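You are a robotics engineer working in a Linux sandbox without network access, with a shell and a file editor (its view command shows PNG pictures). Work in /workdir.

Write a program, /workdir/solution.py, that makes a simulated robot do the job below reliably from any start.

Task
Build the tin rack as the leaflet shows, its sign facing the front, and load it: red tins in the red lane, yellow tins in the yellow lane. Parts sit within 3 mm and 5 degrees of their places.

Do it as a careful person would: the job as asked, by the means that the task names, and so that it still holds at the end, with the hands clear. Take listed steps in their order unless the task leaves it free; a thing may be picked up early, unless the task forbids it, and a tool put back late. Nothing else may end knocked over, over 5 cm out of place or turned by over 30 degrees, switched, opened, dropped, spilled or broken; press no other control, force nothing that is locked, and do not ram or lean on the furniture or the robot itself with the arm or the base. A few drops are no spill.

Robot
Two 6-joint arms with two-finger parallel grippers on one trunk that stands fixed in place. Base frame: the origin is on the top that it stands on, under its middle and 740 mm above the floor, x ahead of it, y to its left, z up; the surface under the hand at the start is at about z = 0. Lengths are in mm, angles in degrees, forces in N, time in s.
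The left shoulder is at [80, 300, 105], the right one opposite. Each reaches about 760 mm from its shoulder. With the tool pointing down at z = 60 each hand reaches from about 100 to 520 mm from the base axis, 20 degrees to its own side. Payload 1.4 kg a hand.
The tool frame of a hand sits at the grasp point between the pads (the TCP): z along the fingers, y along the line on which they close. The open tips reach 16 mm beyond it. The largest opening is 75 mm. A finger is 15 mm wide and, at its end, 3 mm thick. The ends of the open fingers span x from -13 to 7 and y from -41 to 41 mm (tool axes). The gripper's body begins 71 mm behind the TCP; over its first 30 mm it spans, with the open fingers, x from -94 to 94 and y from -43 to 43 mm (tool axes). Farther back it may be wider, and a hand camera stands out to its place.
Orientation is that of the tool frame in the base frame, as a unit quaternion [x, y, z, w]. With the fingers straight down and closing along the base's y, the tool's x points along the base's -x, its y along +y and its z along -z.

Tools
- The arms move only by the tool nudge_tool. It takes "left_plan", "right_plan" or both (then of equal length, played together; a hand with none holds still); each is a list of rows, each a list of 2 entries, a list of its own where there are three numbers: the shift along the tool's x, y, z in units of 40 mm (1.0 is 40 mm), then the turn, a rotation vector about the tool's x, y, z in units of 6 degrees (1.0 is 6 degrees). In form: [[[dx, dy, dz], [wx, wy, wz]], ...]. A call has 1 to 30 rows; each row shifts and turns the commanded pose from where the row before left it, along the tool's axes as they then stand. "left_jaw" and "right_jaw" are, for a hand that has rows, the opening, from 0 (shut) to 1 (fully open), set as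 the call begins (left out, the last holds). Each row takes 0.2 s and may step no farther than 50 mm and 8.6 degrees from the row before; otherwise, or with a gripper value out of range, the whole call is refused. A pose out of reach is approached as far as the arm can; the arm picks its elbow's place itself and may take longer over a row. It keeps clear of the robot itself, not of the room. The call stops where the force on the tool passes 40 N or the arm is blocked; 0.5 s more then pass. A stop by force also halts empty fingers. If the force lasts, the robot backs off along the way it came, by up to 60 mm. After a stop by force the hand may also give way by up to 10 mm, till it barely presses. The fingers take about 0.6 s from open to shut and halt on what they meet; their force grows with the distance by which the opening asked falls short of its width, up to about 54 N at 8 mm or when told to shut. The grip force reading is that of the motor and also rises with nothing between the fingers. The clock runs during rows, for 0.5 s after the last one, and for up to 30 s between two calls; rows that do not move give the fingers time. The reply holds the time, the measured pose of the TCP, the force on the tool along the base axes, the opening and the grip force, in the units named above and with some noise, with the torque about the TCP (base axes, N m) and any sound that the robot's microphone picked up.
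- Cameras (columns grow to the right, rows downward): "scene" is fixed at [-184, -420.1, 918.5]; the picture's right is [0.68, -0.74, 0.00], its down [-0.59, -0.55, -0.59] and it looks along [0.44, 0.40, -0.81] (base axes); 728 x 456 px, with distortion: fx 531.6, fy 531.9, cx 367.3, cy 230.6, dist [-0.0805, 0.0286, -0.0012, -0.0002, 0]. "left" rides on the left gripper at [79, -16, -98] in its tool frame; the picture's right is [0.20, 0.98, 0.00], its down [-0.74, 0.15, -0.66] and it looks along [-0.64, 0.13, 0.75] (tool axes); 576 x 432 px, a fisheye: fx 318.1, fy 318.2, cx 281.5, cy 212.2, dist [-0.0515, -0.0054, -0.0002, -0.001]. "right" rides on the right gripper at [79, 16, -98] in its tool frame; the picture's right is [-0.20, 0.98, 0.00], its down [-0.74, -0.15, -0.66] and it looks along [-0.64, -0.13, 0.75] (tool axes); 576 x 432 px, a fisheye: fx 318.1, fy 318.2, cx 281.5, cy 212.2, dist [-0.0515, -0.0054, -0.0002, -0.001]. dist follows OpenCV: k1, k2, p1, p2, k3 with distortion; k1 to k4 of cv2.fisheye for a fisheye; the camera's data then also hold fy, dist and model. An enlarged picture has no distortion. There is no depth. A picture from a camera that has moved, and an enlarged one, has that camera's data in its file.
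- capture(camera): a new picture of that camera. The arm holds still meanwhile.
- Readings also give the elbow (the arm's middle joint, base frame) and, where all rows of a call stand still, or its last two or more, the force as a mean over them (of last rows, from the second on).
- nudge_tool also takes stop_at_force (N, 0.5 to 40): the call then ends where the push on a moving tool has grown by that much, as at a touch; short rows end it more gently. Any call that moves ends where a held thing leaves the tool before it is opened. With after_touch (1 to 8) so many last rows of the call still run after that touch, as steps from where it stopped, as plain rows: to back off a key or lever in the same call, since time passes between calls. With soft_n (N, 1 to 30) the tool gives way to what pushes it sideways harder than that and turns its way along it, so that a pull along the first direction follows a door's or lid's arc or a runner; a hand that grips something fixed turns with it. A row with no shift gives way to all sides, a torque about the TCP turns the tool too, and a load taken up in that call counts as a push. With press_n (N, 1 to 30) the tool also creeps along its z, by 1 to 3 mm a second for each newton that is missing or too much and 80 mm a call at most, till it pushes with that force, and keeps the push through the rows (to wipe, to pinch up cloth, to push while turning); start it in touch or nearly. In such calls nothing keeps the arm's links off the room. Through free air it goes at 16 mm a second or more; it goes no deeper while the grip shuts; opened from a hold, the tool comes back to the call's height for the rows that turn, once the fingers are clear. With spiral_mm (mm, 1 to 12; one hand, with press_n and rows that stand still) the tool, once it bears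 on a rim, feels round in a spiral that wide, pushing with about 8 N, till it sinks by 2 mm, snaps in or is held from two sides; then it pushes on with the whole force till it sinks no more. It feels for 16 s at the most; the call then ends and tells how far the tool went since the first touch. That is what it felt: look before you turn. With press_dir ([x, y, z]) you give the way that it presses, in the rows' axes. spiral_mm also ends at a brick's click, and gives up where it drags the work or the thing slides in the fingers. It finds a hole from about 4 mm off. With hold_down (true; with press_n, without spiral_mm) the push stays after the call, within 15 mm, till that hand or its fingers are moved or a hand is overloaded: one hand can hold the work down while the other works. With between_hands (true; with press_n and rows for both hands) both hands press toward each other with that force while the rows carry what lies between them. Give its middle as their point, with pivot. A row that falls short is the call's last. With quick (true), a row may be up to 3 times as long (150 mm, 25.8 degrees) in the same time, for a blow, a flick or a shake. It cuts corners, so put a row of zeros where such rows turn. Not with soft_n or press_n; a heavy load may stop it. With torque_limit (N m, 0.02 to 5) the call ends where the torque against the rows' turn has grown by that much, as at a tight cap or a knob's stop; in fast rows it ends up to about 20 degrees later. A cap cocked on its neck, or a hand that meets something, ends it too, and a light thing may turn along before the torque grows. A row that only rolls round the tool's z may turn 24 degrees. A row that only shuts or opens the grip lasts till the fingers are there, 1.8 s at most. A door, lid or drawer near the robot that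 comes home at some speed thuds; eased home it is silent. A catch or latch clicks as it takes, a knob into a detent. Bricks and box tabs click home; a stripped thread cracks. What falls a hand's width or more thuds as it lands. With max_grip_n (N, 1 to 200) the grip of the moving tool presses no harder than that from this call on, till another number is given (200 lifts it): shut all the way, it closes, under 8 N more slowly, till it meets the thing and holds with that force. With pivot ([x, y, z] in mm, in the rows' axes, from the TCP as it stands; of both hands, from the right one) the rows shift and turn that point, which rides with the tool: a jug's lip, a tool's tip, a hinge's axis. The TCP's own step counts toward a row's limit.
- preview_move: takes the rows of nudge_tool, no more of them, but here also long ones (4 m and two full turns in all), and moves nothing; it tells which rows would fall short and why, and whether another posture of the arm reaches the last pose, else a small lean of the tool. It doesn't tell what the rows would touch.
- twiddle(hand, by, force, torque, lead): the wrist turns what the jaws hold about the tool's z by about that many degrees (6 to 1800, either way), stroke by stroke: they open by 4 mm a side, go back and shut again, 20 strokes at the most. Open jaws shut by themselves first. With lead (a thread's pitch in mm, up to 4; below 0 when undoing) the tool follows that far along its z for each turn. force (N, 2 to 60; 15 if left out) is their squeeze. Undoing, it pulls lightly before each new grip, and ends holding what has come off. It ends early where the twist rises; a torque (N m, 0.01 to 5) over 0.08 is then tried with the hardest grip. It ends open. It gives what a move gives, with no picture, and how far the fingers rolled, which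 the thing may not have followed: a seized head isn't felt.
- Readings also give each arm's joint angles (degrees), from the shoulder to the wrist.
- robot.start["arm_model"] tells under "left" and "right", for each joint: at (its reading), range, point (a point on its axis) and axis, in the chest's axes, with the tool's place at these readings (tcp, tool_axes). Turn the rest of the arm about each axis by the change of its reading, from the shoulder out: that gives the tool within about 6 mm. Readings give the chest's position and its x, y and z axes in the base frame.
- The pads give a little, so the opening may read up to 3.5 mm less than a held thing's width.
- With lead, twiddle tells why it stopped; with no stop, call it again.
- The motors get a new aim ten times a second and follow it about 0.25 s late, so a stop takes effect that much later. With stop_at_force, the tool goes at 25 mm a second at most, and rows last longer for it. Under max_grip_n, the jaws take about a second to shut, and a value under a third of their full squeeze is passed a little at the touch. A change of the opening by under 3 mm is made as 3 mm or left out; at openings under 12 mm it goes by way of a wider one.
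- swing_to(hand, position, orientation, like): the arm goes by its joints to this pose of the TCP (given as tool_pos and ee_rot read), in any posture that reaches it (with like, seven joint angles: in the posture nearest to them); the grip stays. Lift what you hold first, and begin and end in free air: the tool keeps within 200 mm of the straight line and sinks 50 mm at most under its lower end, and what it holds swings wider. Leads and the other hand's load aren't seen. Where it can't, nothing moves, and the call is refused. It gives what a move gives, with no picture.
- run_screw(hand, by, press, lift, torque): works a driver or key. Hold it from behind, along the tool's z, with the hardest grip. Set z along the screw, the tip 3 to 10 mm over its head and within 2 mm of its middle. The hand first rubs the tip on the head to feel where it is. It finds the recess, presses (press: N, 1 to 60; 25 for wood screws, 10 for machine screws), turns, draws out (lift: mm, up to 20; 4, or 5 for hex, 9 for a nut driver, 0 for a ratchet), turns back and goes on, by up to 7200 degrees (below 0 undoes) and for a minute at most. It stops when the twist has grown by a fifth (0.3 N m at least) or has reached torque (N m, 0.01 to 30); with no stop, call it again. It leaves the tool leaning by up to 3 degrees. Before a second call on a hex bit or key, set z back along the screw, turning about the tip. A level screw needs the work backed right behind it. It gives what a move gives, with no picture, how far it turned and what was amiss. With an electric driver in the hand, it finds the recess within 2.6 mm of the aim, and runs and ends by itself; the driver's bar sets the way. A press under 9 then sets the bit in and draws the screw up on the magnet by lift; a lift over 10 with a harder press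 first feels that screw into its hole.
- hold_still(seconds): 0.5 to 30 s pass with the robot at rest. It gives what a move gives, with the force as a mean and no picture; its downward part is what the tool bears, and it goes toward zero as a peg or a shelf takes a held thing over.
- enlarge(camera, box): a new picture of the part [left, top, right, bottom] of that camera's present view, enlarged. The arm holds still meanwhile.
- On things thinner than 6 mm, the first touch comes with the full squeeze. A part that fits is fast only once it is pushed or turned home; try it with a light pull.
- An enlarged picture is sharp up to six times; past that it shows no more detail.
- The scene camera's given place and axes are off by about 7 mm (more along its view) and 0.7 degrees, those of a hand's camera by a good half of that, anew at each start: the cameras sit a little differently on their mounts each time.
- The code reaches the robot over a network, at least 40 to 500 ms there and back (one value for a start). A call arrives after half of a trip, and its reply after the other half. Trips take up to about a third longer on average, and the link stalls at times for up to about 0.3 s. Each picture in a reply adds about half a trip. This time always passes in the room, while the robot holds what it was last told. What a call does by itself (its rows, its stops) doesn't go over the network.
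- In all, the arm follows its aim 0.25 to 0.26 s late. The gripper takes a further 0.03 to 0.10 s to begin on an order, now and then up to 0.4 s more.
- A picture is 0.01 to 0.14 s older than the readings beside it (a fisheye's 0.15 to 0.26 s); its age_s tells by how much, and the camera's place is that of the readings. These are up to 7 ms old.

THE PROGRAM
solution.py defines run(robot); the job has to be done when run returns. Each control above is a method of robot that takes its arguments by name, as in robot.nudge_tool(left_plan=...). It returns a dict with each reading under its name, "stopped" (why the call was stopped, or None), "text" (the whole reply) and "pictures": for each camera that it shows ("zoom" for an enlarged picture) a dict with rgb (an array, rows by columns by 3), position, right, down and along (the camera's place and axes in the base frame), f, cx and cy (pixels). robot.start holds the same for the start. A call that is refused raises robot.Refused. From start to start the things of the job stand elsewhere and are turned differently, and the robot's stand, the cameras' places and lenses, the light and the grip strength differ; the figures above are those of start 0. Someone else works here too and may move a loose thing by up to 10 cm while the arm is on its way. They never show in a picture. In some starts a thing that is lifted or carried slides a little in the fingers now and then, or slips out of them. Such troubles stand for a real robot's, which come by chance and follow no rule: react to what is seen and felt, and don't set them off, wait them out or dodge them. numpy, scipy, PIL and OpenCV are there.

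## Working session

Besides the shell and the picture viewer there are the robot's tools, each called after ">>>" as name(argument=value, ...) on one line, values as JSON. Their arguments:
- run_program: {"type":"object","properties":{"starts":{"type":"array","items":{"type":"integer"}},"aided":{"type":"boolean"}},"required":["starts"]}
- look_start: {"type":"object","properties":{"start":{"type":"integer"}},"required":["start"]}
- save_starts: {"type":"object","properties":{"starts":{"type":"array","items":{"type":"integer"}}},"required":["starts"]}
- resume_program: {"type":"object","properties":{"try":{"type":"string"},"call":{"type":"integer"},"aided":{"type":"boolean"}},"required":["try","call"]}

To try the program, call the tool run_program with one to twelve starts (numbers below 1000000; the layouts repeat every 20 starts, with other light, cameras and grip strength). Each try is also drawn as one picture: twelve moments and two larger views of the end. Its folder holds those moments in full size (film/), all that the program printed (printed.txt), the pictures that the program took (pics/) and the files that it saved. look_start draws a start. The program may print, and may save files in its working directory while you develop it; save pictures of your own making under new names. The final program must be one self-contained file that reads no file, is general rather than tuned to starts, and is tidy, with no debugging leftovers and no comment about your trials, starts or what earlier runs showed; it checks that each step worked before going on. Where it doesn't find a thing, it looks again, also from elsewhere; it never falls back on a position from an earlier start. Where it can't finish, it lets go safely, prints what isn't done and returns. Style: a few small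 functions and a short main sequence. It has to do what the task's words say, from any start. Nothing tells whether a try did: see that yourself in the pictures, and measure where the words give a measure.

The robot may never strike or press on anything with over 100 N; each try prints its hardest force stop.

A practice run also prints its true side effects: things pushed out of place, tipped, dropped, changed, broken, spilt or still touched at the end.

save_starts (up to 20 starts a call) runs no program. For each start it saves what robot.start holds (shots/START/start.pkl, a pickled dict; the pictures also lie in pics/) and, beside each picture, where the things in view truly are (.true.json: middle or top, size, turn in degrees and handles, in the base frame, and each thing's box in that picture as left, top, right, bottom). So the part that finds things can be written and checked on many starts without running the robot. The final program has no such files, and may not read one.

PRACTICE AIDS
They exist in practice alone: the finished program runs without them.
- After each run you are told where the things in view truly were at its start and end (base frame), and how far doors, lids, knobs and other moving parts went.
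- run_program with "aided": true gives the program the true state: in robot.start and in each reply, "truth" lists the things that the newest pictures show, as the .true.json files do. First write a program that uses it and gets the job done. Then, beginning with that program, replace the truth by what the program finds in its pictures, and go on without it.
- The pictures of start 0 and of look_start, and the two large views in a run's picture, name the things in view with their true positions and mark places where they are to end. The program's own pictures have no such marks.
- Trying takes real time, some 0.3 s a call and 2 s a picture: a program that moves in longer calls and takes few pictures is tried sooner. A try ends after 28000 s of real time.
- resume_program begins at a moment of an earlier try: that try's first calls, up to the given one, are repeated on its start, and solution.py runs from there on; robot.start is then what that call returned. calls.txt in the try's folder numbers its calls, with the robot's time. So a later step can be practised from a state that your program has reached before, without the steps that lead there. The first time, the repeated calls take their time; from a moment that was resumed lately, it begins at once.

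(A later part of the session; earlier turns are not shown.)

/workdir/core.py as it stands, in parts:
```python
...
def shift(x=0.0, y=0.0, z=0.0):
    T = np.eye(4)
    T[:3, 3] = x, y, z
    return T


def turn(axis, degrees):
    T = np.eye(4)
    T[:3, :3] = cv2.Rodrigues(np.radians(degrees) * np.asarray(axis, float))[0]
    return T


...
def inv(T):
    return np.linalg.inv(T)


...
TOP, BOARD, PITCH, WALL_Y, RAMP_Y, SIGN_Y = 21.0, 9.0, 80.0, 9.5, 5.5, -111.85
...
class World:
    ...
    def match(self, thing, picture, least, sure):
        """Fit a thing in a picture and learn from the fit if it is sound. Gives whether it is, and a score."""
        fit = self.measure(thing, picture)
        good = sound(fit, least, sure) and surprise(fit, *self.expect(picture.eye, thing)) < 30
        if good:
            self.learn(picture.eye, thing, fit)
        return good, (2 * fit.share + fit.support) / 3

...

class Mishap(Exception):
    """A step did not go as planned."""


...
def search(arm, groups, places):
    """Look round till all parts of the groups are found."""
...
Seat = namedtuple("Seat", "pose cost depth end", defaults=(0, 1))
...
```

```bash
cd /workdir; cat src/h_grip.py
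```

```text
# ---------------------------------------------------------------- taking and placing

Handling = namedtuple("Handling", "offsets tips twins slack dip bite")
UPRIGHT = [np.eye(4)]
LEANING = [shift(z=17) @ turn(X, lean) @ shift(z=abs(lean) / 4 - 17) for lean in (0, -8, 8, -16, 16)]
ROLLED = [turn(Z, yaw) @ turn(X, roll) for yaw in (0, 180) for roll in range(-30, 31, 10)]
HANDLING = {WALL: Handling((5, -10, 20), 25, UPRIGHT, 4, 4, 6), RAMP: Handling((12, 25, 0), 8.5, LEANING, 3, 0, 5),
            BAR: Handling((-36, -26, -16, 16, 26, 36), 15, TWO_WAYS, 5, 0, 8),
            SIGN: Handling((-36, -26, -16, 16, 26, 36), 15, UPRIGHT, 4, 5, 6),
            **{tin: Handling((0, -6, 6, -12, 12), -17, ROLLED, 14, 12, 8) for tin in TINS.values()}}
SLID = (5, 0, 10, 0, 4, 0), (10, 0, 15, 0, 20, 0)
PECKS = [(0, 0)] + [(1.5 * size * x, 1.2 * size * y) for size in (1, 2) for x, y in ((1, 1), (-1, -1), (1, -1), (-1, 1))]
Seat = namedtuple("Seat", "pose cost depth end", defaults=(0, 1))
Grip = namedtuple("Grip", "ease arm twin tool seat")


def ease_of(obstacles, T, points, rise):
    """From 0 (just possible) to 1, how well the tool can be at T, rise from there and move along its fingers."""
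    room = lambda U: room_of(obstacles.arm.joints(U))
    free = (min(room(T), room(shift(z=rise) @ T), room(T @ shift(z=-55)) + 15) - 3) / 8
    return free if free < 0 else min(free, (min(obstacles.gap(T @ shift(z=-back), points) for back in (0, 20)) - 0.5) / 4, 1)


def best_seat(obstacles, part, tool, seats):
    """How easy the easiest of the seats is with the tool at this pose on the part, and that seat."""
    points, base = hand_shape(part.shape.thickness + 4.5).rim, part.world.base.pose()
    return max(((ease_of(obstacles, base @ seat.pose @ tool, points, seat.depth + 7) - seat.cost, seat)
                for seat in seats), key=first)


def grips(arm, part, seats):
    """Merits and grips that suit both where the part is and one of its seats."""
    how, points = HANDLING[part.shape], hand_shape(part.shape.thickness + 18).rim
    here, there = Obstacles(arm, [arm.other]), Obstacles(arm, [arm.other, part])
    for x, tilt, side in product(how.offsets, range(-50, 51, 5), (0, 180)):
        height = how.tips + 16 * np.cos(np.radians(tilt)) + (how.tips > 0) * 7 * abs(np.sin(np.radians(tilt)))
        tool = shift(x, 0, height) @ turn(Z, side) @ DOWN @ turn(Y, tilt)
        ease, twin = max(((ease_of(here, part.pose() @ twin @ tool, points, 12) - abs(twin[1, 2]) * (2 if part.shape is RAMP else 0.5), twin)
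                          for twin in how.twins), key=first)
        if ease > -0.5:
            other, seat = best_seat(there, part, tool, seats)
            cost = abs(tilt) / 100 + abs(x - max(how.offsets[0], 0)) / 100 + (part.shape in (BAR, SIGN)) * inv(tool)[0, 3] / 300
            yield min(ease, other) + 0.2 * (ease + other) - cost, Grip(min(ease, other), arm, twin, tool, seat)


def choose_grip(arm, part, seats):
    """The best grip of this arm or, where that is poor, of the other one."""
    options = list(grips(arm, part, seats))
    if not options or max(options, key=first)[1].ease < 0.2:
        options += [(merit - 0.2, grip) for merit, grip in grips(arm.other, part, seats)]
    grip = max(options, key=first, default=(0, None))[1]
    if grip is None or grip.ease < -0.5:
        raise Mishap(f"there is no way to grip the {part.shape.name}")
    log("grip", part.shape.name, round(grip.ease, 2), grip.tool[:3, 3], grip.tool[:3, 2], grip.twin[1, :3], vector_of(grip.seat.pose), grip.arm.side)
    return grip


def held_grip(part, seats):
    """The grip that a hand has on the part now, with the seat that suits it best."""
    arm, tool = part.parent, inv(part.pose()) @ part.parent.pose()
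    ease, seat = best_seat(Obstacles(arm, [arm.other]), part, tool, seats)
    return Grip(ease + seat.cost, arm, np.eye(4), tool, seat)


def check_grip(arm, part):
    """The fingers' opening tells whether the part is still between them."""
    if abs(arm.opening + 1 - part.shape.thickness) > 2.6 or arm.opening < 0.8:
        if part.parent is arm:
            part.put(part.pose(), (3, 3, 8, 3, 3, 3))
        part.known = False
        arm.jaw(min(part.shape.thickness + 22, 73))
        raise Mishap(f"the {part.shape.name} is not between the fingers")


def release(arm, opening):
    arm.jaw(opening)
    arm.line(arm.pose() @ shift(z=-55))


def pick(part, grip, lift=50):
    """Take the part, looking on the way in that it is still there, and lift it clear."""
    world, arm = part.world, grip.arm
    goal = lambda back: part.pose() @ grip.twin @ grip.tool @ shift(z=-back)
    travel(arm, arm.nearest(goal(60)), opening=min(part.shape.thickness + 22, 73))
    in_rails = part.parent is world.kit
    part.doubt((4 if part.shape.round else 1.5, 1.5, 0.5, 0, 0, 0.5))
    for back, least in ((22, 0.6), (0, 0.5)):
        picture = arm.snap()
        if not (world.see(part, picture, least=least, doubts=[] if in_rails else [NUDGED]) or world.see(part, picture, sure=0.8)):
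            part.known = False
            raise Mishap(f"the {part.shape.name} is not where it was")
        arm.line(goal(back), 12)
    arm.jaw(0)
    check_grip(arm, part)
    start, off = arm.pose(), vector_of(inv(goal(0)) @ arm.pose()) * (1, 0, 1, 0, 1, 0)
    if in_rails:
        arm.line(shift(z=22) @ start, 12, touching=True)
        log("rise", (arm.pose() - start)[:3, 3])
        if arm.pose()[2, 3] < start[2, 3] + 12:
            arm.line(start, 12, touching=True)
            release(arm, part.shape.thickness + 16)
            world.kit.doubt(ON_TABLE)
            part.known = False
            raise Mishap(f"the {part.shape.name} sticks in its rails")
    part.origin = start, part.pose(), part.parent
    part.put(arm.pose() @ inv(grip.tool @ pose_of(off)), (2, 0.6, 2, 0.7, 1.5, 0.7), arm)
    arm.line(shift(z=lift) @ start, 12)
    check_grip(arm, part)


def blur_of(lens, camera, shape, T, solids):
    """How unsure, in mm, a picture from that camera pose would leave a shape at T."""
    M = inv(camera) @ T
    edges = seen_edges(lens, shape, M, [(inv(camera) @ U, planes, margin) for U, planes, margin in solids if planes is not shape.solids[0]])
    J = edge_motion(lens, M, edges)[3] * np.linalg.norm(M[:3, 3]) / 300 if len(edges) else np.zeros((0, 6))
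    return np.sqrt(np.diag(inv(J.T @ J + 0.1 * np.eye(6))) @ (1, 1, 1, 1, 1, 1))


def watch(part, grip):
    """Bring the free hand out of the way, to where its camera will best see the rack and the part over its seat."""
    world, arm, eye, base = part.world, grip.arm, grip.arm.other, part.world.base.pose()
    T, tool = shift(z=grip.seat.depth / 2) @ base @ grip.seat.pose, grip.tool
    if part.shape.round:
        return make_way(eye, T[:3, 3], part.pose()[:3, 3])
    hand = hand_shape(part.shape.thickness)
    solids = [(other.pose(), planes, 0.0) for other in world.parts if other.known and other is not part for planes in other.shape.solids]
    solids += [(T @ tool, planes, 1.5) for planes in hand.solids]
    working = limbs(arm.side, joints_for(arm.side, T @ tool)[0])
    solids += [(np.eye(4), planes, 0.0) for planes in working]
    ends = [np.vstack([apply(shift(z=z) @ U @ tool, hand.rim) for z in (0, 70)]) for U in (T, part.pose() @ grip.twin)]
    busy, berth = [hull(np.vstack(ends))] + [hull(points) for points in ends] + working, 60 + 20 * min(world.troubles, 3)

    def cost(q):
        pose = tool_at(eye.side, q + eye.errors())
        gaps = [(apply(pose, eye.shape.rim) @ planes[:, :3].T + planes[:, 3]).max(1).min() for planes in busy]
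        if min(gaps[1:]) < berth:
            return 99 + berth - min(gaps[1:])
        fingers = [(pose, planes, 1.5) for planes in hand_shape(75).solids]
        blur = sum(blur_of(eye.lens, pose @ eye.mount, shape, U, solids + fingers) for shape, U in ((part.shape, T), (BASE, base)))
        stale = world.troubles > 0 and np.linalg.norm((pose @ eye.mount - eye.camera())[:3, 3]) < 80
        return np.log(blur) + max(0, 100 - gaps[0]) / 40 + 0.5 * stale

    point = apply(base, (0, 0, 45))
    options = [(cost(eye.q) - 0.15, eye.q)]
    for good, distance, aside in ((0.9, 390, 10), (1.7, 420, 28), (2, 480, 28)):
        if min(options, key=first)[0] > good:
            views = list(vantages(eye, point, distance, own_bearing(eye, point), 45, 55, 40, aside))
            options += [(cost(q) + extra / 10, q) for extra, q in views[::len(views) // 70 + 1]]
    best = min(options, key=first)
    log("watch", round(np.exp(best[0]), 2), best[1])
    if best[1] is not eye.q:
        travel(eye, best[1], opening=75)


def built(world, *shapes):
    return [part for part in world.base.contents if part.shape in shapes]


def overlook(eye, part, own=False):
    """A picture of the rack and a part, by the hand that handles it or the watching one. It tells where the rack is."""
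    world, base = eye.world, eye.world.base
    picture = eye.snap(None if own else np.vstack([apply(thing.pose(), thing.shape.rim) for thing in (base, part)]))
    marks = built(world, WALL, BAR) if part.shape.round else built(world, WALL) if part.shape is BAR else []
    seen = [world.see(base, picture, least=0.75) if own else world.see(base, picture, doubts=((3, 3, 0, 0, 0, 2),))]
    seen += [world.see(mark, picture, least=0.7, sure=0.85) for mark in marks]
    if not any(seen) and own == part.shape.round:
        base.known = False
        raise Mishap("the rack is not where it was")
    return picture


def behold(arm, part, doubts):
    """Measure a part against the rack: a tin by the arm's own camera, other parts by both arms' cameras."""
    eyes = (arm,) if part.shape.round else (arm.other, arm)
    return arm.world.see(part, *[overlook(eye, part, eye is arm) for eye in eyes], doubts=doubts)


def check_held(arm, part):
    check_grip(arm, part)
    part.doubt((1, 0, 1, 0, 0.7, 0))
    if not behold(arm, part, SLID):
        raise Mishap(f"the {part.shape.name} in the hand can't be made out")


def target(part, seat):
    """The seat's pose in the robot's frame; that of a bar or a tin is moved over as far as the walls lean."""
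    base = part.world.base.pose()
    tops = [apply(inv(base) @ wall.pose(), (seat.pose[1, 3] - WALL_Y, 0, LOW))[0] for wall in built(part.world, WALL)]
    lean = np.mean(tops) if part.shape is BAR else np.median(tops) if part.shape.round else 0
    return base @ shift(lean) @ seat.pose


def misfit(part, T):
    """How far any point of the part is from where it would be at the pose T: across, and upward."""
    off = apply(part.pose(), part.shape.rim) - apply(T, part.shape.rim)
    return np.linalg.norm(off[:, :2], axis=1).max(), off[:, 2].max()


def way_down(arm, part, seat, offset=(0, 0), clearance=6):
    """Joint readings that take the held part from over its seat to a little below it.

    One corner dips in first and is pushed to its end of the seat; then the part is levelled.
    """
    how, rim, T = HANDLING[part.shape], part.shape.rim, target(part, seat) @ shift(*offset)
    corner = shift(*T[:3, 3]) @ turn(Z, heading(T)) @ shift(*rim[np.argmax(rim @ (seat.end, 0, -10))] * (1, 0, 1))
    tool, inside = inv(corner) @ T @ inv(part.pose()) @ arm.pose(), max(seat.depth - how.bite, 0)
    dip = seat.end * how.dip * (seat.depth > 0)
    push = 5.5 * np.sign(dip)
    stages = np.array([(-push, seat.depth + clearance, dip), (-push, inside, dip), (push, inside, dip), (push, inside, 0), (0, inside, 0), (0, -1.5, 0)])
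    way = [stages[0]] + [point for a, b in zip(stages, stages[1:]) for point in np.linspace(a, b, int(abs(b - a).max() / 3.6 + 1.99))[1:]]
    return [arm.nearest(corner @ shift(along, 0, height) @ turn(Y, tilt) @ tool) for along, height, tilt in way]


def line_up(arm, part, seat, offset):
    """Hover with the part just over its seat till the cameras agree. Gives the way down from there."""
    way = way_down(arm, part, seat, offset)
    for _ in range(3):
        arm.hover(way[0])
        check_held(arm, part)
        better = way_down(arm, part, seat, offset)
        change = arm.apart(arm.q, better[0])
        log("change", round(change, 2))
        if change < 0.9 and arm.apart(way[0], better[0]) < 1.2:
            return way
        way = better
        if change < 3:
            break
    arm.hover(way[0])
    return way


def lower(arm, way, trail=2.0):
    """Go down by stages, urging the shoulder on where it trails. Stop where the load is caught."""
    free = arm.upthrust
    for i in range(1, len(way), 4):
        stage, urge = way[i:i + 4], np.zeros(6)
        arm.swing(stage, touching=True)
        while arm.above(stage[-1]) > trail:
            log("lag", round(arm.above(stage[-1]), 1), round(arm.above(arm.aim), 1), round(arm.upthrust - free, 1))
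            if arm.above(arm.aim) > 11 or arm.upthrust > free + 6:
                return
            urge[1] += 0.35
            arm.swing([stage[-1] + urge], touching=True)


def let_go(arm, part):
    part.put(part.pose(), (1.5, 1.5, 1.5, 1, 1, 0.7), None if part.shape is BASE else arm.world.base)
    release(arm, part.shape.thickness + (4.5 if part.shape.round else 10))


def put_back(arm):
    """Lower the load onto the place that it was taken from, and let go."""
    part, (tool, T, parent) = arm.load, arm.load.origin
    sunk = max(0, apply(T, part.shape.rim)[:, 2].min() - apply(tool, arm.load_points())[:, 2].min())
    way = [arm.nearest(shift(z=height) @ tool) for height in np.arange(50 + sunk, -3, -2.5)]
    travel(arm, way[0], 35)
    arm.hover(way[0])
    lower(arm, way)
    part.put(T, (5, 2, 1, 1, 1, 2), parent)
    part.known = False
    arm.jaw(part.shape.thickness + 3)
    release(arm, part.shape.thickness + 12)


def insert(arm, part, seat):
    """Try the seat, each time a little to another side, till the part is seen to be in."""
    slack = HANDLING[part.shape].slack
    for offset in PECKS:
        if held_grip(part, [seat]).ease < -0.8:
            raise Mishap(f"the {part.shape.name} has turned in the fingers")
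        for wall in built(arm.world, WALL):
            wall.doubt((0, 0, 0, 0.4, 0, 0))
        way = line_up(arm, part, seat, offset)
        log("entry", offset, vector_of(inv(shift(z=seat.depth) @ target(part, seat)) @ part.pose()), "lean", (inv(arm.world.base.pose() @ seat.pose) @ target(part, seat))[0, 3].round(1))
        lower(arm, way, max(2, slack / 2))
        log("felt", vector_of(inv(target(part, seat)) @ part.pose()), round(misfit(part, target(part, seat))[1], 1))
        arm.world.base.doubt((0.5, 0.5, 0, 0, 0, 0.2))
        if misfit(part, target(part, seat))[1] < slack + 2:
            check_held(arm, part)
            log("seen", vector_of(inv(target(part, seat)) @ part.pose()), round(misfit(part, target(part, seat))[1], 1))
            if misfit(part, target(part, seat))[1] < slack:
                return
    raise Mishap(f"the {part.shape.name} doesn't go in")


def place(arm, part, seat):
    """Carry the held part to its seat, put it in and let go."""
    seat = max((seat._replace(end=end) for end in (1, -1)), key=lambda seat: room_of(way_down(arm, part, seat, clearance=25)[0]))
    travel(arm, way_down(arm, part, seat, clearance=25)[0], 35)
    check_held(arm, part)
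    if seat.depth:
        insert(arm, part, seat)
    else:
        arm.swing(way_down(arm, part, seat)[:-1], touching=True)
    let_go(arm, part)
```

```bash
cd /workdir; cat src/i_job.py
```

```text
# ---------------------------------------------------------------- the job

ALONG = turn(Z, 90)
Step = namedtuple("Step", "arm part home seats")


def snug_step(arm, part, home, depth, rests=()):
    return Step(arm, part, home, [Seat(home, 0, depth)] + list(rests))


def tin_step(arm, tin, x, k):
    """Tin number k of a lane is let go a little uphill of where it will come to rest."""
    on_ramp = lambda y: shift(x, y, TOP - 5 + (RAMP_LOW + RAMP_HIGH) / 2 + SLOPE * (y - RAMP_Y) + TIN_R * np.hypot(1, SLOPE))
    y = WALL_Y - NOTCH + 3 + TIN_R + k * 2 * TIN_R / np.hypot(1, SLOPE)
    releases = product([6.5], (0, 5, 10, 15, 20), [16]) if k == 2 else product((14, 22, 32), (0, 10), [1])
    depth = lambda y: TOP - 8 + np.interp(y - WALL_Y, (-66, 74), (LOW, HIGH)) + TIN_R - on_ramp(y)[2, 3]
    seats = [Seat(shift(z=high) @ on_ramp(y + spare) @ turn(X, roll), spare / 150, depth(y + spare) - high)
             for spare, roll, high in releases]
    return Step(arm, tin, on_ramp(y), seats)


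def leaflet(world, ramps, walls, bars, sign, reds, yellows):
    """The steps in the leaflet's order, with the parts' places in the base's frame."""
    left, right = world.arms
    rests = [Seat(shift(x, 0, TOP) @ turn(Z, yaw), 0.6 if 45 <= yaw <= 90 else 0.85)
             for x, yaw in product((60,), (50, 65, 120, 135, -50, -65, -120, -135, 30, 150, -30, -150))]
    steps = [snug_step(right, ramp, shift(x, RAMP_Y, TOP - 5) @ ALONG, 5, rests) for ramp, x in zip(ramps, (-40, 40))]
    steps += [snug_step(left, wall, shift(x, WALL_Y, TOP - 8) @ ALONG, 8) for wall, x in zip(walls, (-PITCH, 0, PITCH))]
    steps += [snug_step(left, bar, shift(0, WALL_Y + y, TOP - 8 + top - 28), 28) for bar, y, top in zip(bars[::-1], (NOTCH, -NOTCH), (HIGH, LOW))]
    steps += [snug_step(left, sign, shift(0, SIGN_Y, TOP - 8), 8)]
    return steps + [tin_step(right, tin, x, k) for tins, x in ((reds, -40), (yellows, 40))
                    for k, tin in enumerate(sorted(tins, key=lambda tin: -tin.pose()[0, 3]))]


def turning_way(base, yaw, z, arm, tool):
    """The room to spare, and the poses by which the base is carried at a height, turned by yaw and set down."""
    start, obstacles = base.pose(), Obstacles(arm, [base, arm.other], floor=-99)
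    here, homes = start[:2, 3], corners(range(285, 335, 15), start[1, 3] + np.arange(-100, 101, 5), [0])[:, :2]
    at = lambda place, height, share: shift(*place, height) @ turn(Z, heading(start) + share * yaw)

    def room(way, enough=7):
        reach = min(room_of(arm.joints(T @ tool)) for T in way) - 4
        return min(2 * reach, min(obstacles.gap(T, BASE.rim) for T in way) - 7, enough) if reach > 0 else reach - 99

    def way_over(spot):
        way = [at(place, z, 0) for place in np.linspace(here, spot, 6)] + [at(spot, z, share) for share in np.linspace(0, 1, 13)]
        return way + [at(place, z, 1) for place in np.linspace(spot, home, 6)]

    home = max(homes, key=lambda place: room([at(place, 0, 1)], 25) - abs(place[0] - 300) / 8 - abs(place[1] - 50) / 50)
    spot = max(product(range(200, 310, 20), home[1] + np.arange(-70, 71, 10)), key=lambda place: room(way_over(place)[::3], 25))
    way = way_over(spot) + [at(home, height, 1) for height in np.linspace(z, -2, 5)]
    return room(way) - (z - 26) / 12, way, arm, tool


def turn_base(base):
    """Take the bare base by its middle rib and turn it, by a quarter or so at most, till its front is nearer the robot."""
    wanted, options = wrap(-90 - heading(base.pose())), []
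    tools = [shift(z=TOP + 10) @ turn(Z, side) @ DOWN for side in (90, -90)]
    for yaw in (wanted, 0.87 * wanted) if abs(wanted) < 110 else (wanted / 2, wanted / 2 - 180 * np.sign(wanted)):
        if not options or max(options, key=first)[0] < -1.5:
            options += [turning_way(base, yaw, z, arm, tool) for z, arm, tool in product((26, 38, 55, 75), base.world.arms, tools)]
    room, way, arm, tool = max(options, key=first)
    log("turn", round(room, 1), round(heading(way[-1])), way[8][:3, 3], way[-1][:3, 3], arm.side)
    if room < -7:
        raise Mishap("there is no room to turn the base")
    make_way(arm.other, base.pose()[:3, 3], way[8][:3, 3])
    pick(base, Grip(1, arm, np.eye(4), tool, None), way[0][2, 3] - base.pose()[2, 3])
    path = [arm.nearest(T @ inv(base.pose()) @ arm.pose()) for T in way[:1] * 4 + way]
    for i in range(0, len(path), 5):
        arm.swing(path[i:i + 5], touching=i + 5 >= len(path))
        log("base", vector_of(base.pose()), arm.sag)
    check_grip(arm, base)
    let_go(arm, base)
    base.put(way[-1] @ shift(z=2), ON_TABLE)
    base.known = False


def askew(base):
    return abs(wrap(heading(base.pose()) + 90)) > 22 or apply(base.pose(), BASE.rim)[:, 2].max() > TOP + 5.5


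def guess_landing(step):
    """A part that was lost just over its seat, or over the place it came from, has most likely dropped in there."""
    part, base = step.part, step.part.world.base
    if part.origin and not part.parent:
        for T, parent in (part.origin[1:], (base.pose() @ step.home, base)):
            if misfit(part, T)[0] < 20:
                part.put(T, (4, 1, 1, 1, 1, 1), parent)


def at_home(step):
    across, up = misfit(step.part, step.part.world.base.pose() @ step.home)
    log("home?", step.part.known, vector_of(inv(step.part.world.base.pose() @ step.home) @ step.part.pose()), round(across, 1), round(up, 1))
    loose = step.part.shape.round
    return step.part.parent is step.part.world.base and across < (12 if loose else 6) and up < (5 if loose else 2.7)


def bring(step):
    """Take the step's part, unless a hand has it already, put it down and see where it has come to rest."""
    part, world = step.part, step.part.world
    if part.parent in world.arms:
        grip = held_grip(part, step.seats)
        if grip.ease < -0.8 or world.troubles % 4 == 3:
            return put_back(grip.arm)
        watch(part, grip)
    else:
        if part.shape is RAMP:
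            tell_ends(step.arm, part)
        worthwhile = [seat for seat in step.seats if seat.depth or misfit(part, world.base.pose() @ seat.pose)[0] > 30]
        grip = choose_grip(step.arm, part, worthwhile)
        watch(part, grip)
        pick(part, grip)
    arm = grip.arm
    place(arm, part, grip.seat)
    if part.shape.round:
        part.put(world.base.pose() @ step.home, (1.5, 2, 1, 0.01, 1, 1), world.base)
    if grip.seat.depth:
        part.known = behold(arm, part, [NUDGED])
    else:
        part.put(world.base.pose() @ grip.seat.pose, (2, 2, 0.3, 0.2, 0.2, 1), world.base)


def back_off(world):
    """Note any load that is lost, and raise any hand that is close to something."""
    for arm in world.arms:
        if arm.load:
            with suppress(Mishap):
                check_grip(arm, arm.load)
        obstacles = Obstacles(arm)
        rise = 0 if world.base.known else 115 - apply(arm.pose(), obstacles.points)[:, 2].min()
        if rise > 0 or obstacles.gap(arm.pose()) < 12:
            arm.line(shift(z=max(rise, 30)) @ arm.pose())


def advance(step):
    """Do the next thing that the step needs. True once its part is seen in its place."""
    part, base = step.part, step.part.world.base
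    if base.parent:
        put_back(base.parent)
    elif not base.known:
        find_again(base)
    elif askew(base) and not base.contents:
        turn_base(base)
    elif not part.known:
        guess_landing(step)
        find_again(part)
    elif at_home(step):
        return True
    else:
        bring(step)
    return False


def do(step):
    """Work on a step till its part is seen in its place, starting over after each mishap."""
    world, troubled = step.part.world, None
    world.troubles = 0
    for _ in range(16):
        try:
            if troubled:
                back_off(world)
            if advance(step):
                return
            troubled = None
        except (Mishap, world.robot.Refused) as mishap:
            log("MISHAP", mishap); trouble(step, mishap)
            world.troubles, troubled = world.troubles + 1, mishap
    raise Mishap(troubled or f"the {step.part.shape.name} doesn't stay in its place")


def look_over(world, swing):
    """Measure the walls and bars of the loaded rack with both cameras."""
    base = world.base
    for arm in world.arms:
        look_at(arm, apply(base.pose(), (0, 0, 45)), 380, swing * np.sign(SHOULDER[arm.side][1]), 45)
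    pictures = [arm.snap(np.vstack([apply(part.pose(), part.shape.rim) for part in [base] + base.contents])) for arm in world.arms]
    world.see(base, *pictures, doubts=[(3, 3, 0, 0, 0, 2)])
    for bar in built(world, BAR):
        bar.doubt((0.5, 1, 3, 2, 1.5, 0.5))
    return all([world.see(bar, *pictures, least=0.7, doubts=[NUDGED]) for bar in built(world, BAR)])


def press(step):
    """Press a bar down with shut fingers, over the wall where it stands highest."""
    arm, bar = step.arm, step.part
    rise = lambda x: apply(inv(bar.world.base.pose() @ step.home) @ bar.pose(), (x, 0, 0))[2] - abs(x) / 40
    top = bar.pose() @ shift(max((-PITCH, 0, PITCH), key=rise), 0, 36)
    make_way(arm.other, top[:3, 3])
    obstacles = Obstacles(arm, [bar])
    tools = [(abs(tilt), top @ turn(Z, yaw) @ DOWN @ turn(Y, tilt) @ shift(z=-16)) for yaw, tilt in product(range(0, 360, 45), range(-30, 31, 10))]
    tool = inv(bar.pose()) @ max(tools, key=lambda option: ease_of(obstacles, option[1], hand_shape(0).rim, 20) - option[0] / 100)[1]
    way = lambda: [arm.nearest(shift(z=height) @ bar.pose() @ tool) for height in np.arange(15, -26, -2.5)]
    travel(arm, way()[0], opening=0)
    bar.world.see(bar, arm.snap())
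    arm.line(shift(z=15) @ bar.pose() @ tool)
    lower(arm, way())
    log("pressed", vector_of(inv(bar.pose() @ tool) @ arm.pose()))
    arm.line(shift(z=40) @ arm.pose())
    bar.put(bar.world.base.pose() @ step.home, (0.5, 1, 3, 2, 1.5, 0.5), bar.world.base)


def secure(steps):
    """Loading may lever a wall up, and a bar with it. Check the bars, and press them home if need be."""
    world = steps[0].part.world
    for swing in (0, 25, -25, 10, -10):
        with suppress(Mishap):
            if look_over(world, swing):
                high = [step for step in steps if step.part.shape is BAR and not at_home(step)]
                if not high:
                    return
                press(high[-1])
    raise Mishap("the cross bars are not seen to sit right")


def withdraw(world):
    """Put back whatever is still held and take the hands clear."""
    for arm in world.arms * 2:
        with suppress(Mishap, world.robot.Refused):
            back_off(world)
            if arm.load:
                put_back(arm)
            travel(arm, arm.park)


def run(robot):
    world, undone = World(robot), ["everything"]
    try:
        steps = leaflet(world, *survey(world))
        undone = [step.part.shape.name for step in steps] + ["the last check"]
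        for step in steps:
            do(step)
            undone.pop(0)
        secure(steps)
        print("The rack is built and loaded.")
    except (Mishap, robot.Refused) as mishap:
        print(f"Stopped because {mishap}. Not done: {', '.join(undone)}.")
    withdraw(world)
```

```bash
cd /workdir; cp -r src src_v6; grep -n "log(\|trouble(" src/*.py | grep -v "np.log(" | cut -c1-110; awk 'length>130 {print FILENAME": "FNR": "length}' src/*.py | wc -l; python3 -c "import pyflakes" 2>&1; cat dry.py | head -80
```

```text
src/d_world.py:84:                log("doubt", sigmas, leading.eye.side, round(score, 2), "against", round(bes
src/e_arm.py:105:                log("SYNC", reply["stopped"], self.sent, self.sag, self.q)
src/e_arm.py:118:        log("friction", self.friction)
src/e_arm.py:151:            log("hover", round(self.apart(self.q, goal), 2), self.q - goal)
src/f_plan.py:88:    if "fall short" in preview["text"]: log("PREVIEW", preview["text"])
src/g_look.py:97:    log("NOTE ends", round(wrap(heading(ramp.pose()) - heading(T))), vector_of(inv(turn(Z, he
src/h_grip.py:56:    log("grip", part.shape.name, round(grip.ease, 2), grip.tool[:3, 3], grip.tool[:3, 2], gri
src/h_grip.py:100:        log("rise", (arm.pose() - start)[:3, 3])
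src/h_grip.py:152:    log("watch", round(np.exp(best[0]), 2), best[1])
src/h_grip.py:224:        log("change", round(change, 2))
src/h_grip.py:241:            log("lag", round(arm.above(stage[-1]), 1), round(arm.above(arm.aim), 1), round(a
src/h_grip.py:276:        log("entry", offset, vector_of(inv(shift(z=seat.depth) @ target(part, seat)) @ part.
src/h_grip.py:278:        log("felt", vector_of(inv(target(part, seat)) @ part.pose()), round(misfit(part, tar
src/h_grip.py:282:            log("seen", vector_of(inv(target(part, seat)) @ part.pose()), round(misfit(part,
src/i_job.py:65:    log("turn", round(room, 1), round(heading(way[-1])), way[8][:3, 3], way[-1][:3, 3], arm.si
src/i_job.py:73:        log("base", vector_of(base.pose()), arm.sag)
src/i_job.py:95:    log("home?", step.part.known, vector_of(inv(step.part.world.base.pose() @ step.home) @ ste
src/i_job.py:168:            log("MISHAP", mishap); trouble(step, mishap)
src/i_job.py:199:    log("pressed", vector_of(inv(bar.pose() @ tool) @ arm.pose()))
23
Traceback (most recent call last):
  File "<string>", line 1, in <module>
    import pyflakes
ModuleNotFoundError: No module named 'pyflakes'
# kinematic dry run of the whole flow on true layouts (no pictures): finds planning failures
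from devlib import *
import json,traceback
VERB=os.environ.get('V')
core.log=lambda *a: print('     ',*a) if VERB and a[0] not in('hover','change','entry','felt','seen','home?','lag') else None
core.trouble=lambda step,m: (print('    MISHAP',step.part.shape.name,m), (_ for _ in ()).throw(KeyboardInterrupt()) if R.bump() else None)
class Robot:
    Refused=ZeroDivisionError
    def __init__(s,start):
        s.start=start; s.t=0; s.calls=0; s.pics=0; s.T={}; s.gap={'left':75,'right':75}; s.n=0; s.thick=0; s.mingap=99
        for side in s.gap:
            T=shift(*start[side+'_tool_pos']); T[:3,:3]=Rot.from_quat(start[side+'_ee_rot']).as_matrix(); s.T[side]=T
    def bump(s): s.n+=1; return s.n>4
    def nudge_tool(s,**k):
        for side in s.gap:
            for r in k.get(side+'_plan',[]):
                v=np.r_[np.array(r[0])*40,np.array(r[1])*6]; assert np.linalg.norm(v[:3])<50 and np.linalg.norm(v[3:])<8.6,v
                s.T[side]=s.T[side]@pose_of(v); s.t+=0.2
            if side+'_jaw' in k: s.gap[side]=k[side+'_jaw']*75 or s.thick-1
        s.t+=0.8; s.calls+=1; r={'stopped':None,'text':''}
        for side in s.gap: r.update({side+'_tool_pos':s.T[side][:3,3],side+'_ee_rot':Rot.from_matrix(s.T[side][:3,:3]).as_quat(),side+'_finger_gap':s.gap[side],side+'_wrist_force':[0,0,0]})
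        return r
    def preview_move(s,**k): s.t+=0.3; return {'text':''}
def snap(self,points=None): R.pics+=1; R.t+=0.4; return self.lens
Arm.snap=snap; World.see=lambda *a,**k: True
_pick=core.pick
def pick(part,*a): R.thick=part.shape.thickness; return _pick(part,*a)
core.pick=pick
def spot(parts,picture):
    arm=picture.eye
    for T in TRUTH.get(parts[0].shape,[]):
        missing=[p for p in parts if not p.known]; w=arm.world
        if missing and arm.lens.shows(apply(inv(arm.camera()),apply(T,parts[0].shape.rim))).mean()>0.9 and all(np.linalg.norm((p.pose()-T)[:2,3])>30 for p in w.parts if p.known and p.shape is parts[0].shape): missing[0].put(T,np.ones(6))
core.spot=spot
def locate(part,picture,guesses):
    c=inv(part.pose())@picture.eye.camera(); return True
core.locate=locate
_travel=core.travel
def travel(arm,*a,**k):
    t0=time.process_time(); r=_travel(arm,*a,**k); dt=time.process_time()-t0
    if dt>2: print('    slow travel',round(dt,1),arm.load and arm.load.shape.name)
core.travel=travel
def layout(s):
    things={}
    for f in glob.glob(f'/workdir/shots/{s}/**/*.true.json',recursive=True):
        t=json.load(open(f)); t=t.get('things',t) if isinstance(t,dict) else t
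        for x in t: things[(x['name'],tuple(x['centre']))]=x
    out={}
    for x in things.values():
        sh,T=truth_pose(x)
        if sh: out.setdefault(sh,[]).append(T)
    out[KIT]=[out[SIGN][0]@shift(0,115,-9)]
    return out
if __name__=='__main__':
  for s in map(int,sys.argv[1].split(',')):
    TRUTH=layout(s); R=Robot(pickle.load(open(f'/workdir/shots/{s}/start.pkl','rb'))); t0=time.process_time()
    try: core.run(R); msg='ok'
    except (Mishap,KeyboardInterrupt) as e: msg='FAIL '+repr(e)+' '+' > '.join(f.name for f in traceback.extract_tb(e.__traceback__))
    print(s,msg,'sim',round(R.t),'calls',R.calls,'pics',R.pics,'cpu',round(time.process_time()-t0),flush=True)
```

```bash
cd /workdir; D=$(ls -d runs/038_start56); grep -n "MISHAP" $D/log.txt; n=$(grep -n "MISHAP" $D/log.txt | head -1 | cut -d: -f1); sed -n "$((n-14)),$((n+14))p" $D/log.txt | sed 's/ s \[.*//; s/  */ /g' | cut -c1-170
```

```text
745:MISHAP the rack is not where it was
entry (0, 0) [ 0.42 -0.69 13.18 -0.04 12.02 -0.14] lean 0.0
#385 498s r 5 p [281.1 148.5 112.7] f [ 2. 4. -0.] q [ 60 31 71 46 72 -26] g 52.4 
#386 499s r 5 p [281.2 139.2 112.3] f [ 1. 4. -0.] q [ 59 29 74 45 71 -27] g 52.4 
#387 501s r 5 p [281.4 146.9 108.1] f [-2. -5. -2.] q [ 62 42 52 64 78 -26] g 52.4 
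#388 502s r 5 p [280.5 151. 100.7] f [ 2. 2. -0.] q [ 62 43 51 64 78 -26] g 52.4 
#389 504s r 5 p [280.5 152. 83.6] f [2. 4. 0.] q [ 62 44 54 61 78 -26] g 52.4 
#390 505s r 5 p [281.6 153.7 70.6] f [2. 5. 0.] q [ 62 43 58 58 78 -26] g 52.4 
felt [-4.32 1.84 0.78 0.36 0.96 0.2 ] 1.5
 o202 r base 0.78/0.56/9 d [-1.92 -1.89 3.57 0.16 0.35 0.23]
 o202 r cross bar 0.64/0.34/90 d [-1.57 -2.71 1.66 0.15 0.29 0.54]
 o202 r cross bar 0.76/0.10/46 d [-1.05 1.03 1.9 0.19 0.42 -0.05]
 o202 r wall 0.71/0.28/31 d [-1.89 3.6 2.75 0.44 -0.19 0.44]
 o202 r wall 0.70/0.52/136 d [-0.06 2.55 1.63 0.39 -0.34 0.46]
 o202 r wall 0.00/0.00/0 d [ 0. -0. 0. -0. 0. 0.]
MISHAP the rack is not where it was
== checkpoint 8m1 call 391 real 903 {'nudg': 503, 'prev': 52, 'capt': 169, 'enla': 70}
#392 509s r 7 p [277.9 146.8 157. ] f [-2. -5. -4.] q [ 62 47 31 79 78 -26] g 52.4 
#394 513s r 18 p [ 354.8 -296.9 172.9] f [ 3. 0. -1.] q [-1 12 80 84 88 3] g 52.4 
#396 516s l 9 {'left_jaw': 1.0} p [278.3 165.4 233.1] f [2. 1. 1.] q [ 6 -10 97 82 61 55] g 74.9 
 o203 l base 0.95/0.87/255 d [ 1.13 0.96 -0.19 -0.02 -0.08 -0.1 ]
home? True [444.29 61.25 112.94 -16.34 -14. -93.56] 511.9 126.3
#399 518s l 9 p [351.7 369.7 168. ] f [-1. -1. -1.] q [-14 14 78 85 88 -9] g 74.9 
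#401 523s r 18 p [277. 146.2 140.7] f [-0. -0. -0.] q [ 64 27 72 46 82 -25] g 52.4 
 o204 r base 0.77/0.44/47 d [-3.03 -1.55 1.98 -0.01 0.44 0.07]
 o204 r cross bar 0.76/0.16/100 d [ 0.01 -0. 0.16 -0.02 0.05 0.01]
 o204 r cross bar 0.81/0.58/102 d [ 0.34 0.05 0.35 0.03 0.14 -0.04]
 o204 r wall 0.83/0.55/71 d [-0.01 -0.02 -0.03 0.05 -0.06 0.04]
 o204 r wall 0.96/0.90/146 d [ 0.09 -0.04 0.03 -0.02 -0.01 0.09]
 o204 r wall 0.00/0.00/0 d [ 0. 0. 0. 0. -0. -0.]
```

```bash
cd /workdir; cat > build.py <<'E'
import sys,glob,re
parts=sorted(f for f in glob.glob('/workdir/src/[a-x]_*.py'))
s=''.join(open(f).read() for f in parts)
open('/workdir/core.py','w').write(s)
if sys.argv[1:]==['final']:
    s=''.join(l for l in s.splitlines(True) if not re.match(r'\s*(if .*: )?log\(',l))
    assert not re.search(r'(?<![\w.])(log|trouble)\(',s)
else:
    for extra in sys.argv[1:]: s+='\n'+open(extra).read()
open('/workdir/solution.py','w').write(s)
E
python3 - <<'E'
import re
def sub(f,a,b):
    s=open(f).read(); assert s.count(a)==1,(f,a,s.count(a)); open(f,'w').write(s.replace(a,b))
sub('src/h_grip.py','np.sqrt(np.diag(inv(J.T @ J + 0.1 * np.eye(6))) @ (1, 1, 1, 1, 1, 1))','np.sqrt(np.trace(inv(J.T @ J + 0.1 * np.eye(6))))')
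sub('src/i_job.py','''    rests = [Seat(shift(x, 0, TOP) @ turn(Z, yaw), 0.6 if 45 <= yaw <= 90 else 0.85)
             for x, yaw in product((60,), (50, 65, 120, 135, -50, -65, -120, -135, 30, 150, -30, -150))]
''','''    rests = [Seat(shift(60, 0, TOP) @ turn(Z, yaw), 0.6 if 45 <= yaw <= 90 else 0.85)
             for yaw in (50, 65, 120, 135, -50, -65, -120, -135, 30, 150, -30, -150)]
''')
sub('src/e_arm.py','\n\nclass Mishap','\n\n# ---------------------------------------------------------------- moving an arm\n\nclass Mishap')
E
python3 build.py final && python3 -c "
import ast;ast.parse(open('/workdir/solution.py').read())" && wc -l solution.py && cp solution.py final_v6.py; python3 build.py devrun.py; cat cfg.txt
```

```text
1626 solution.py
{}
```

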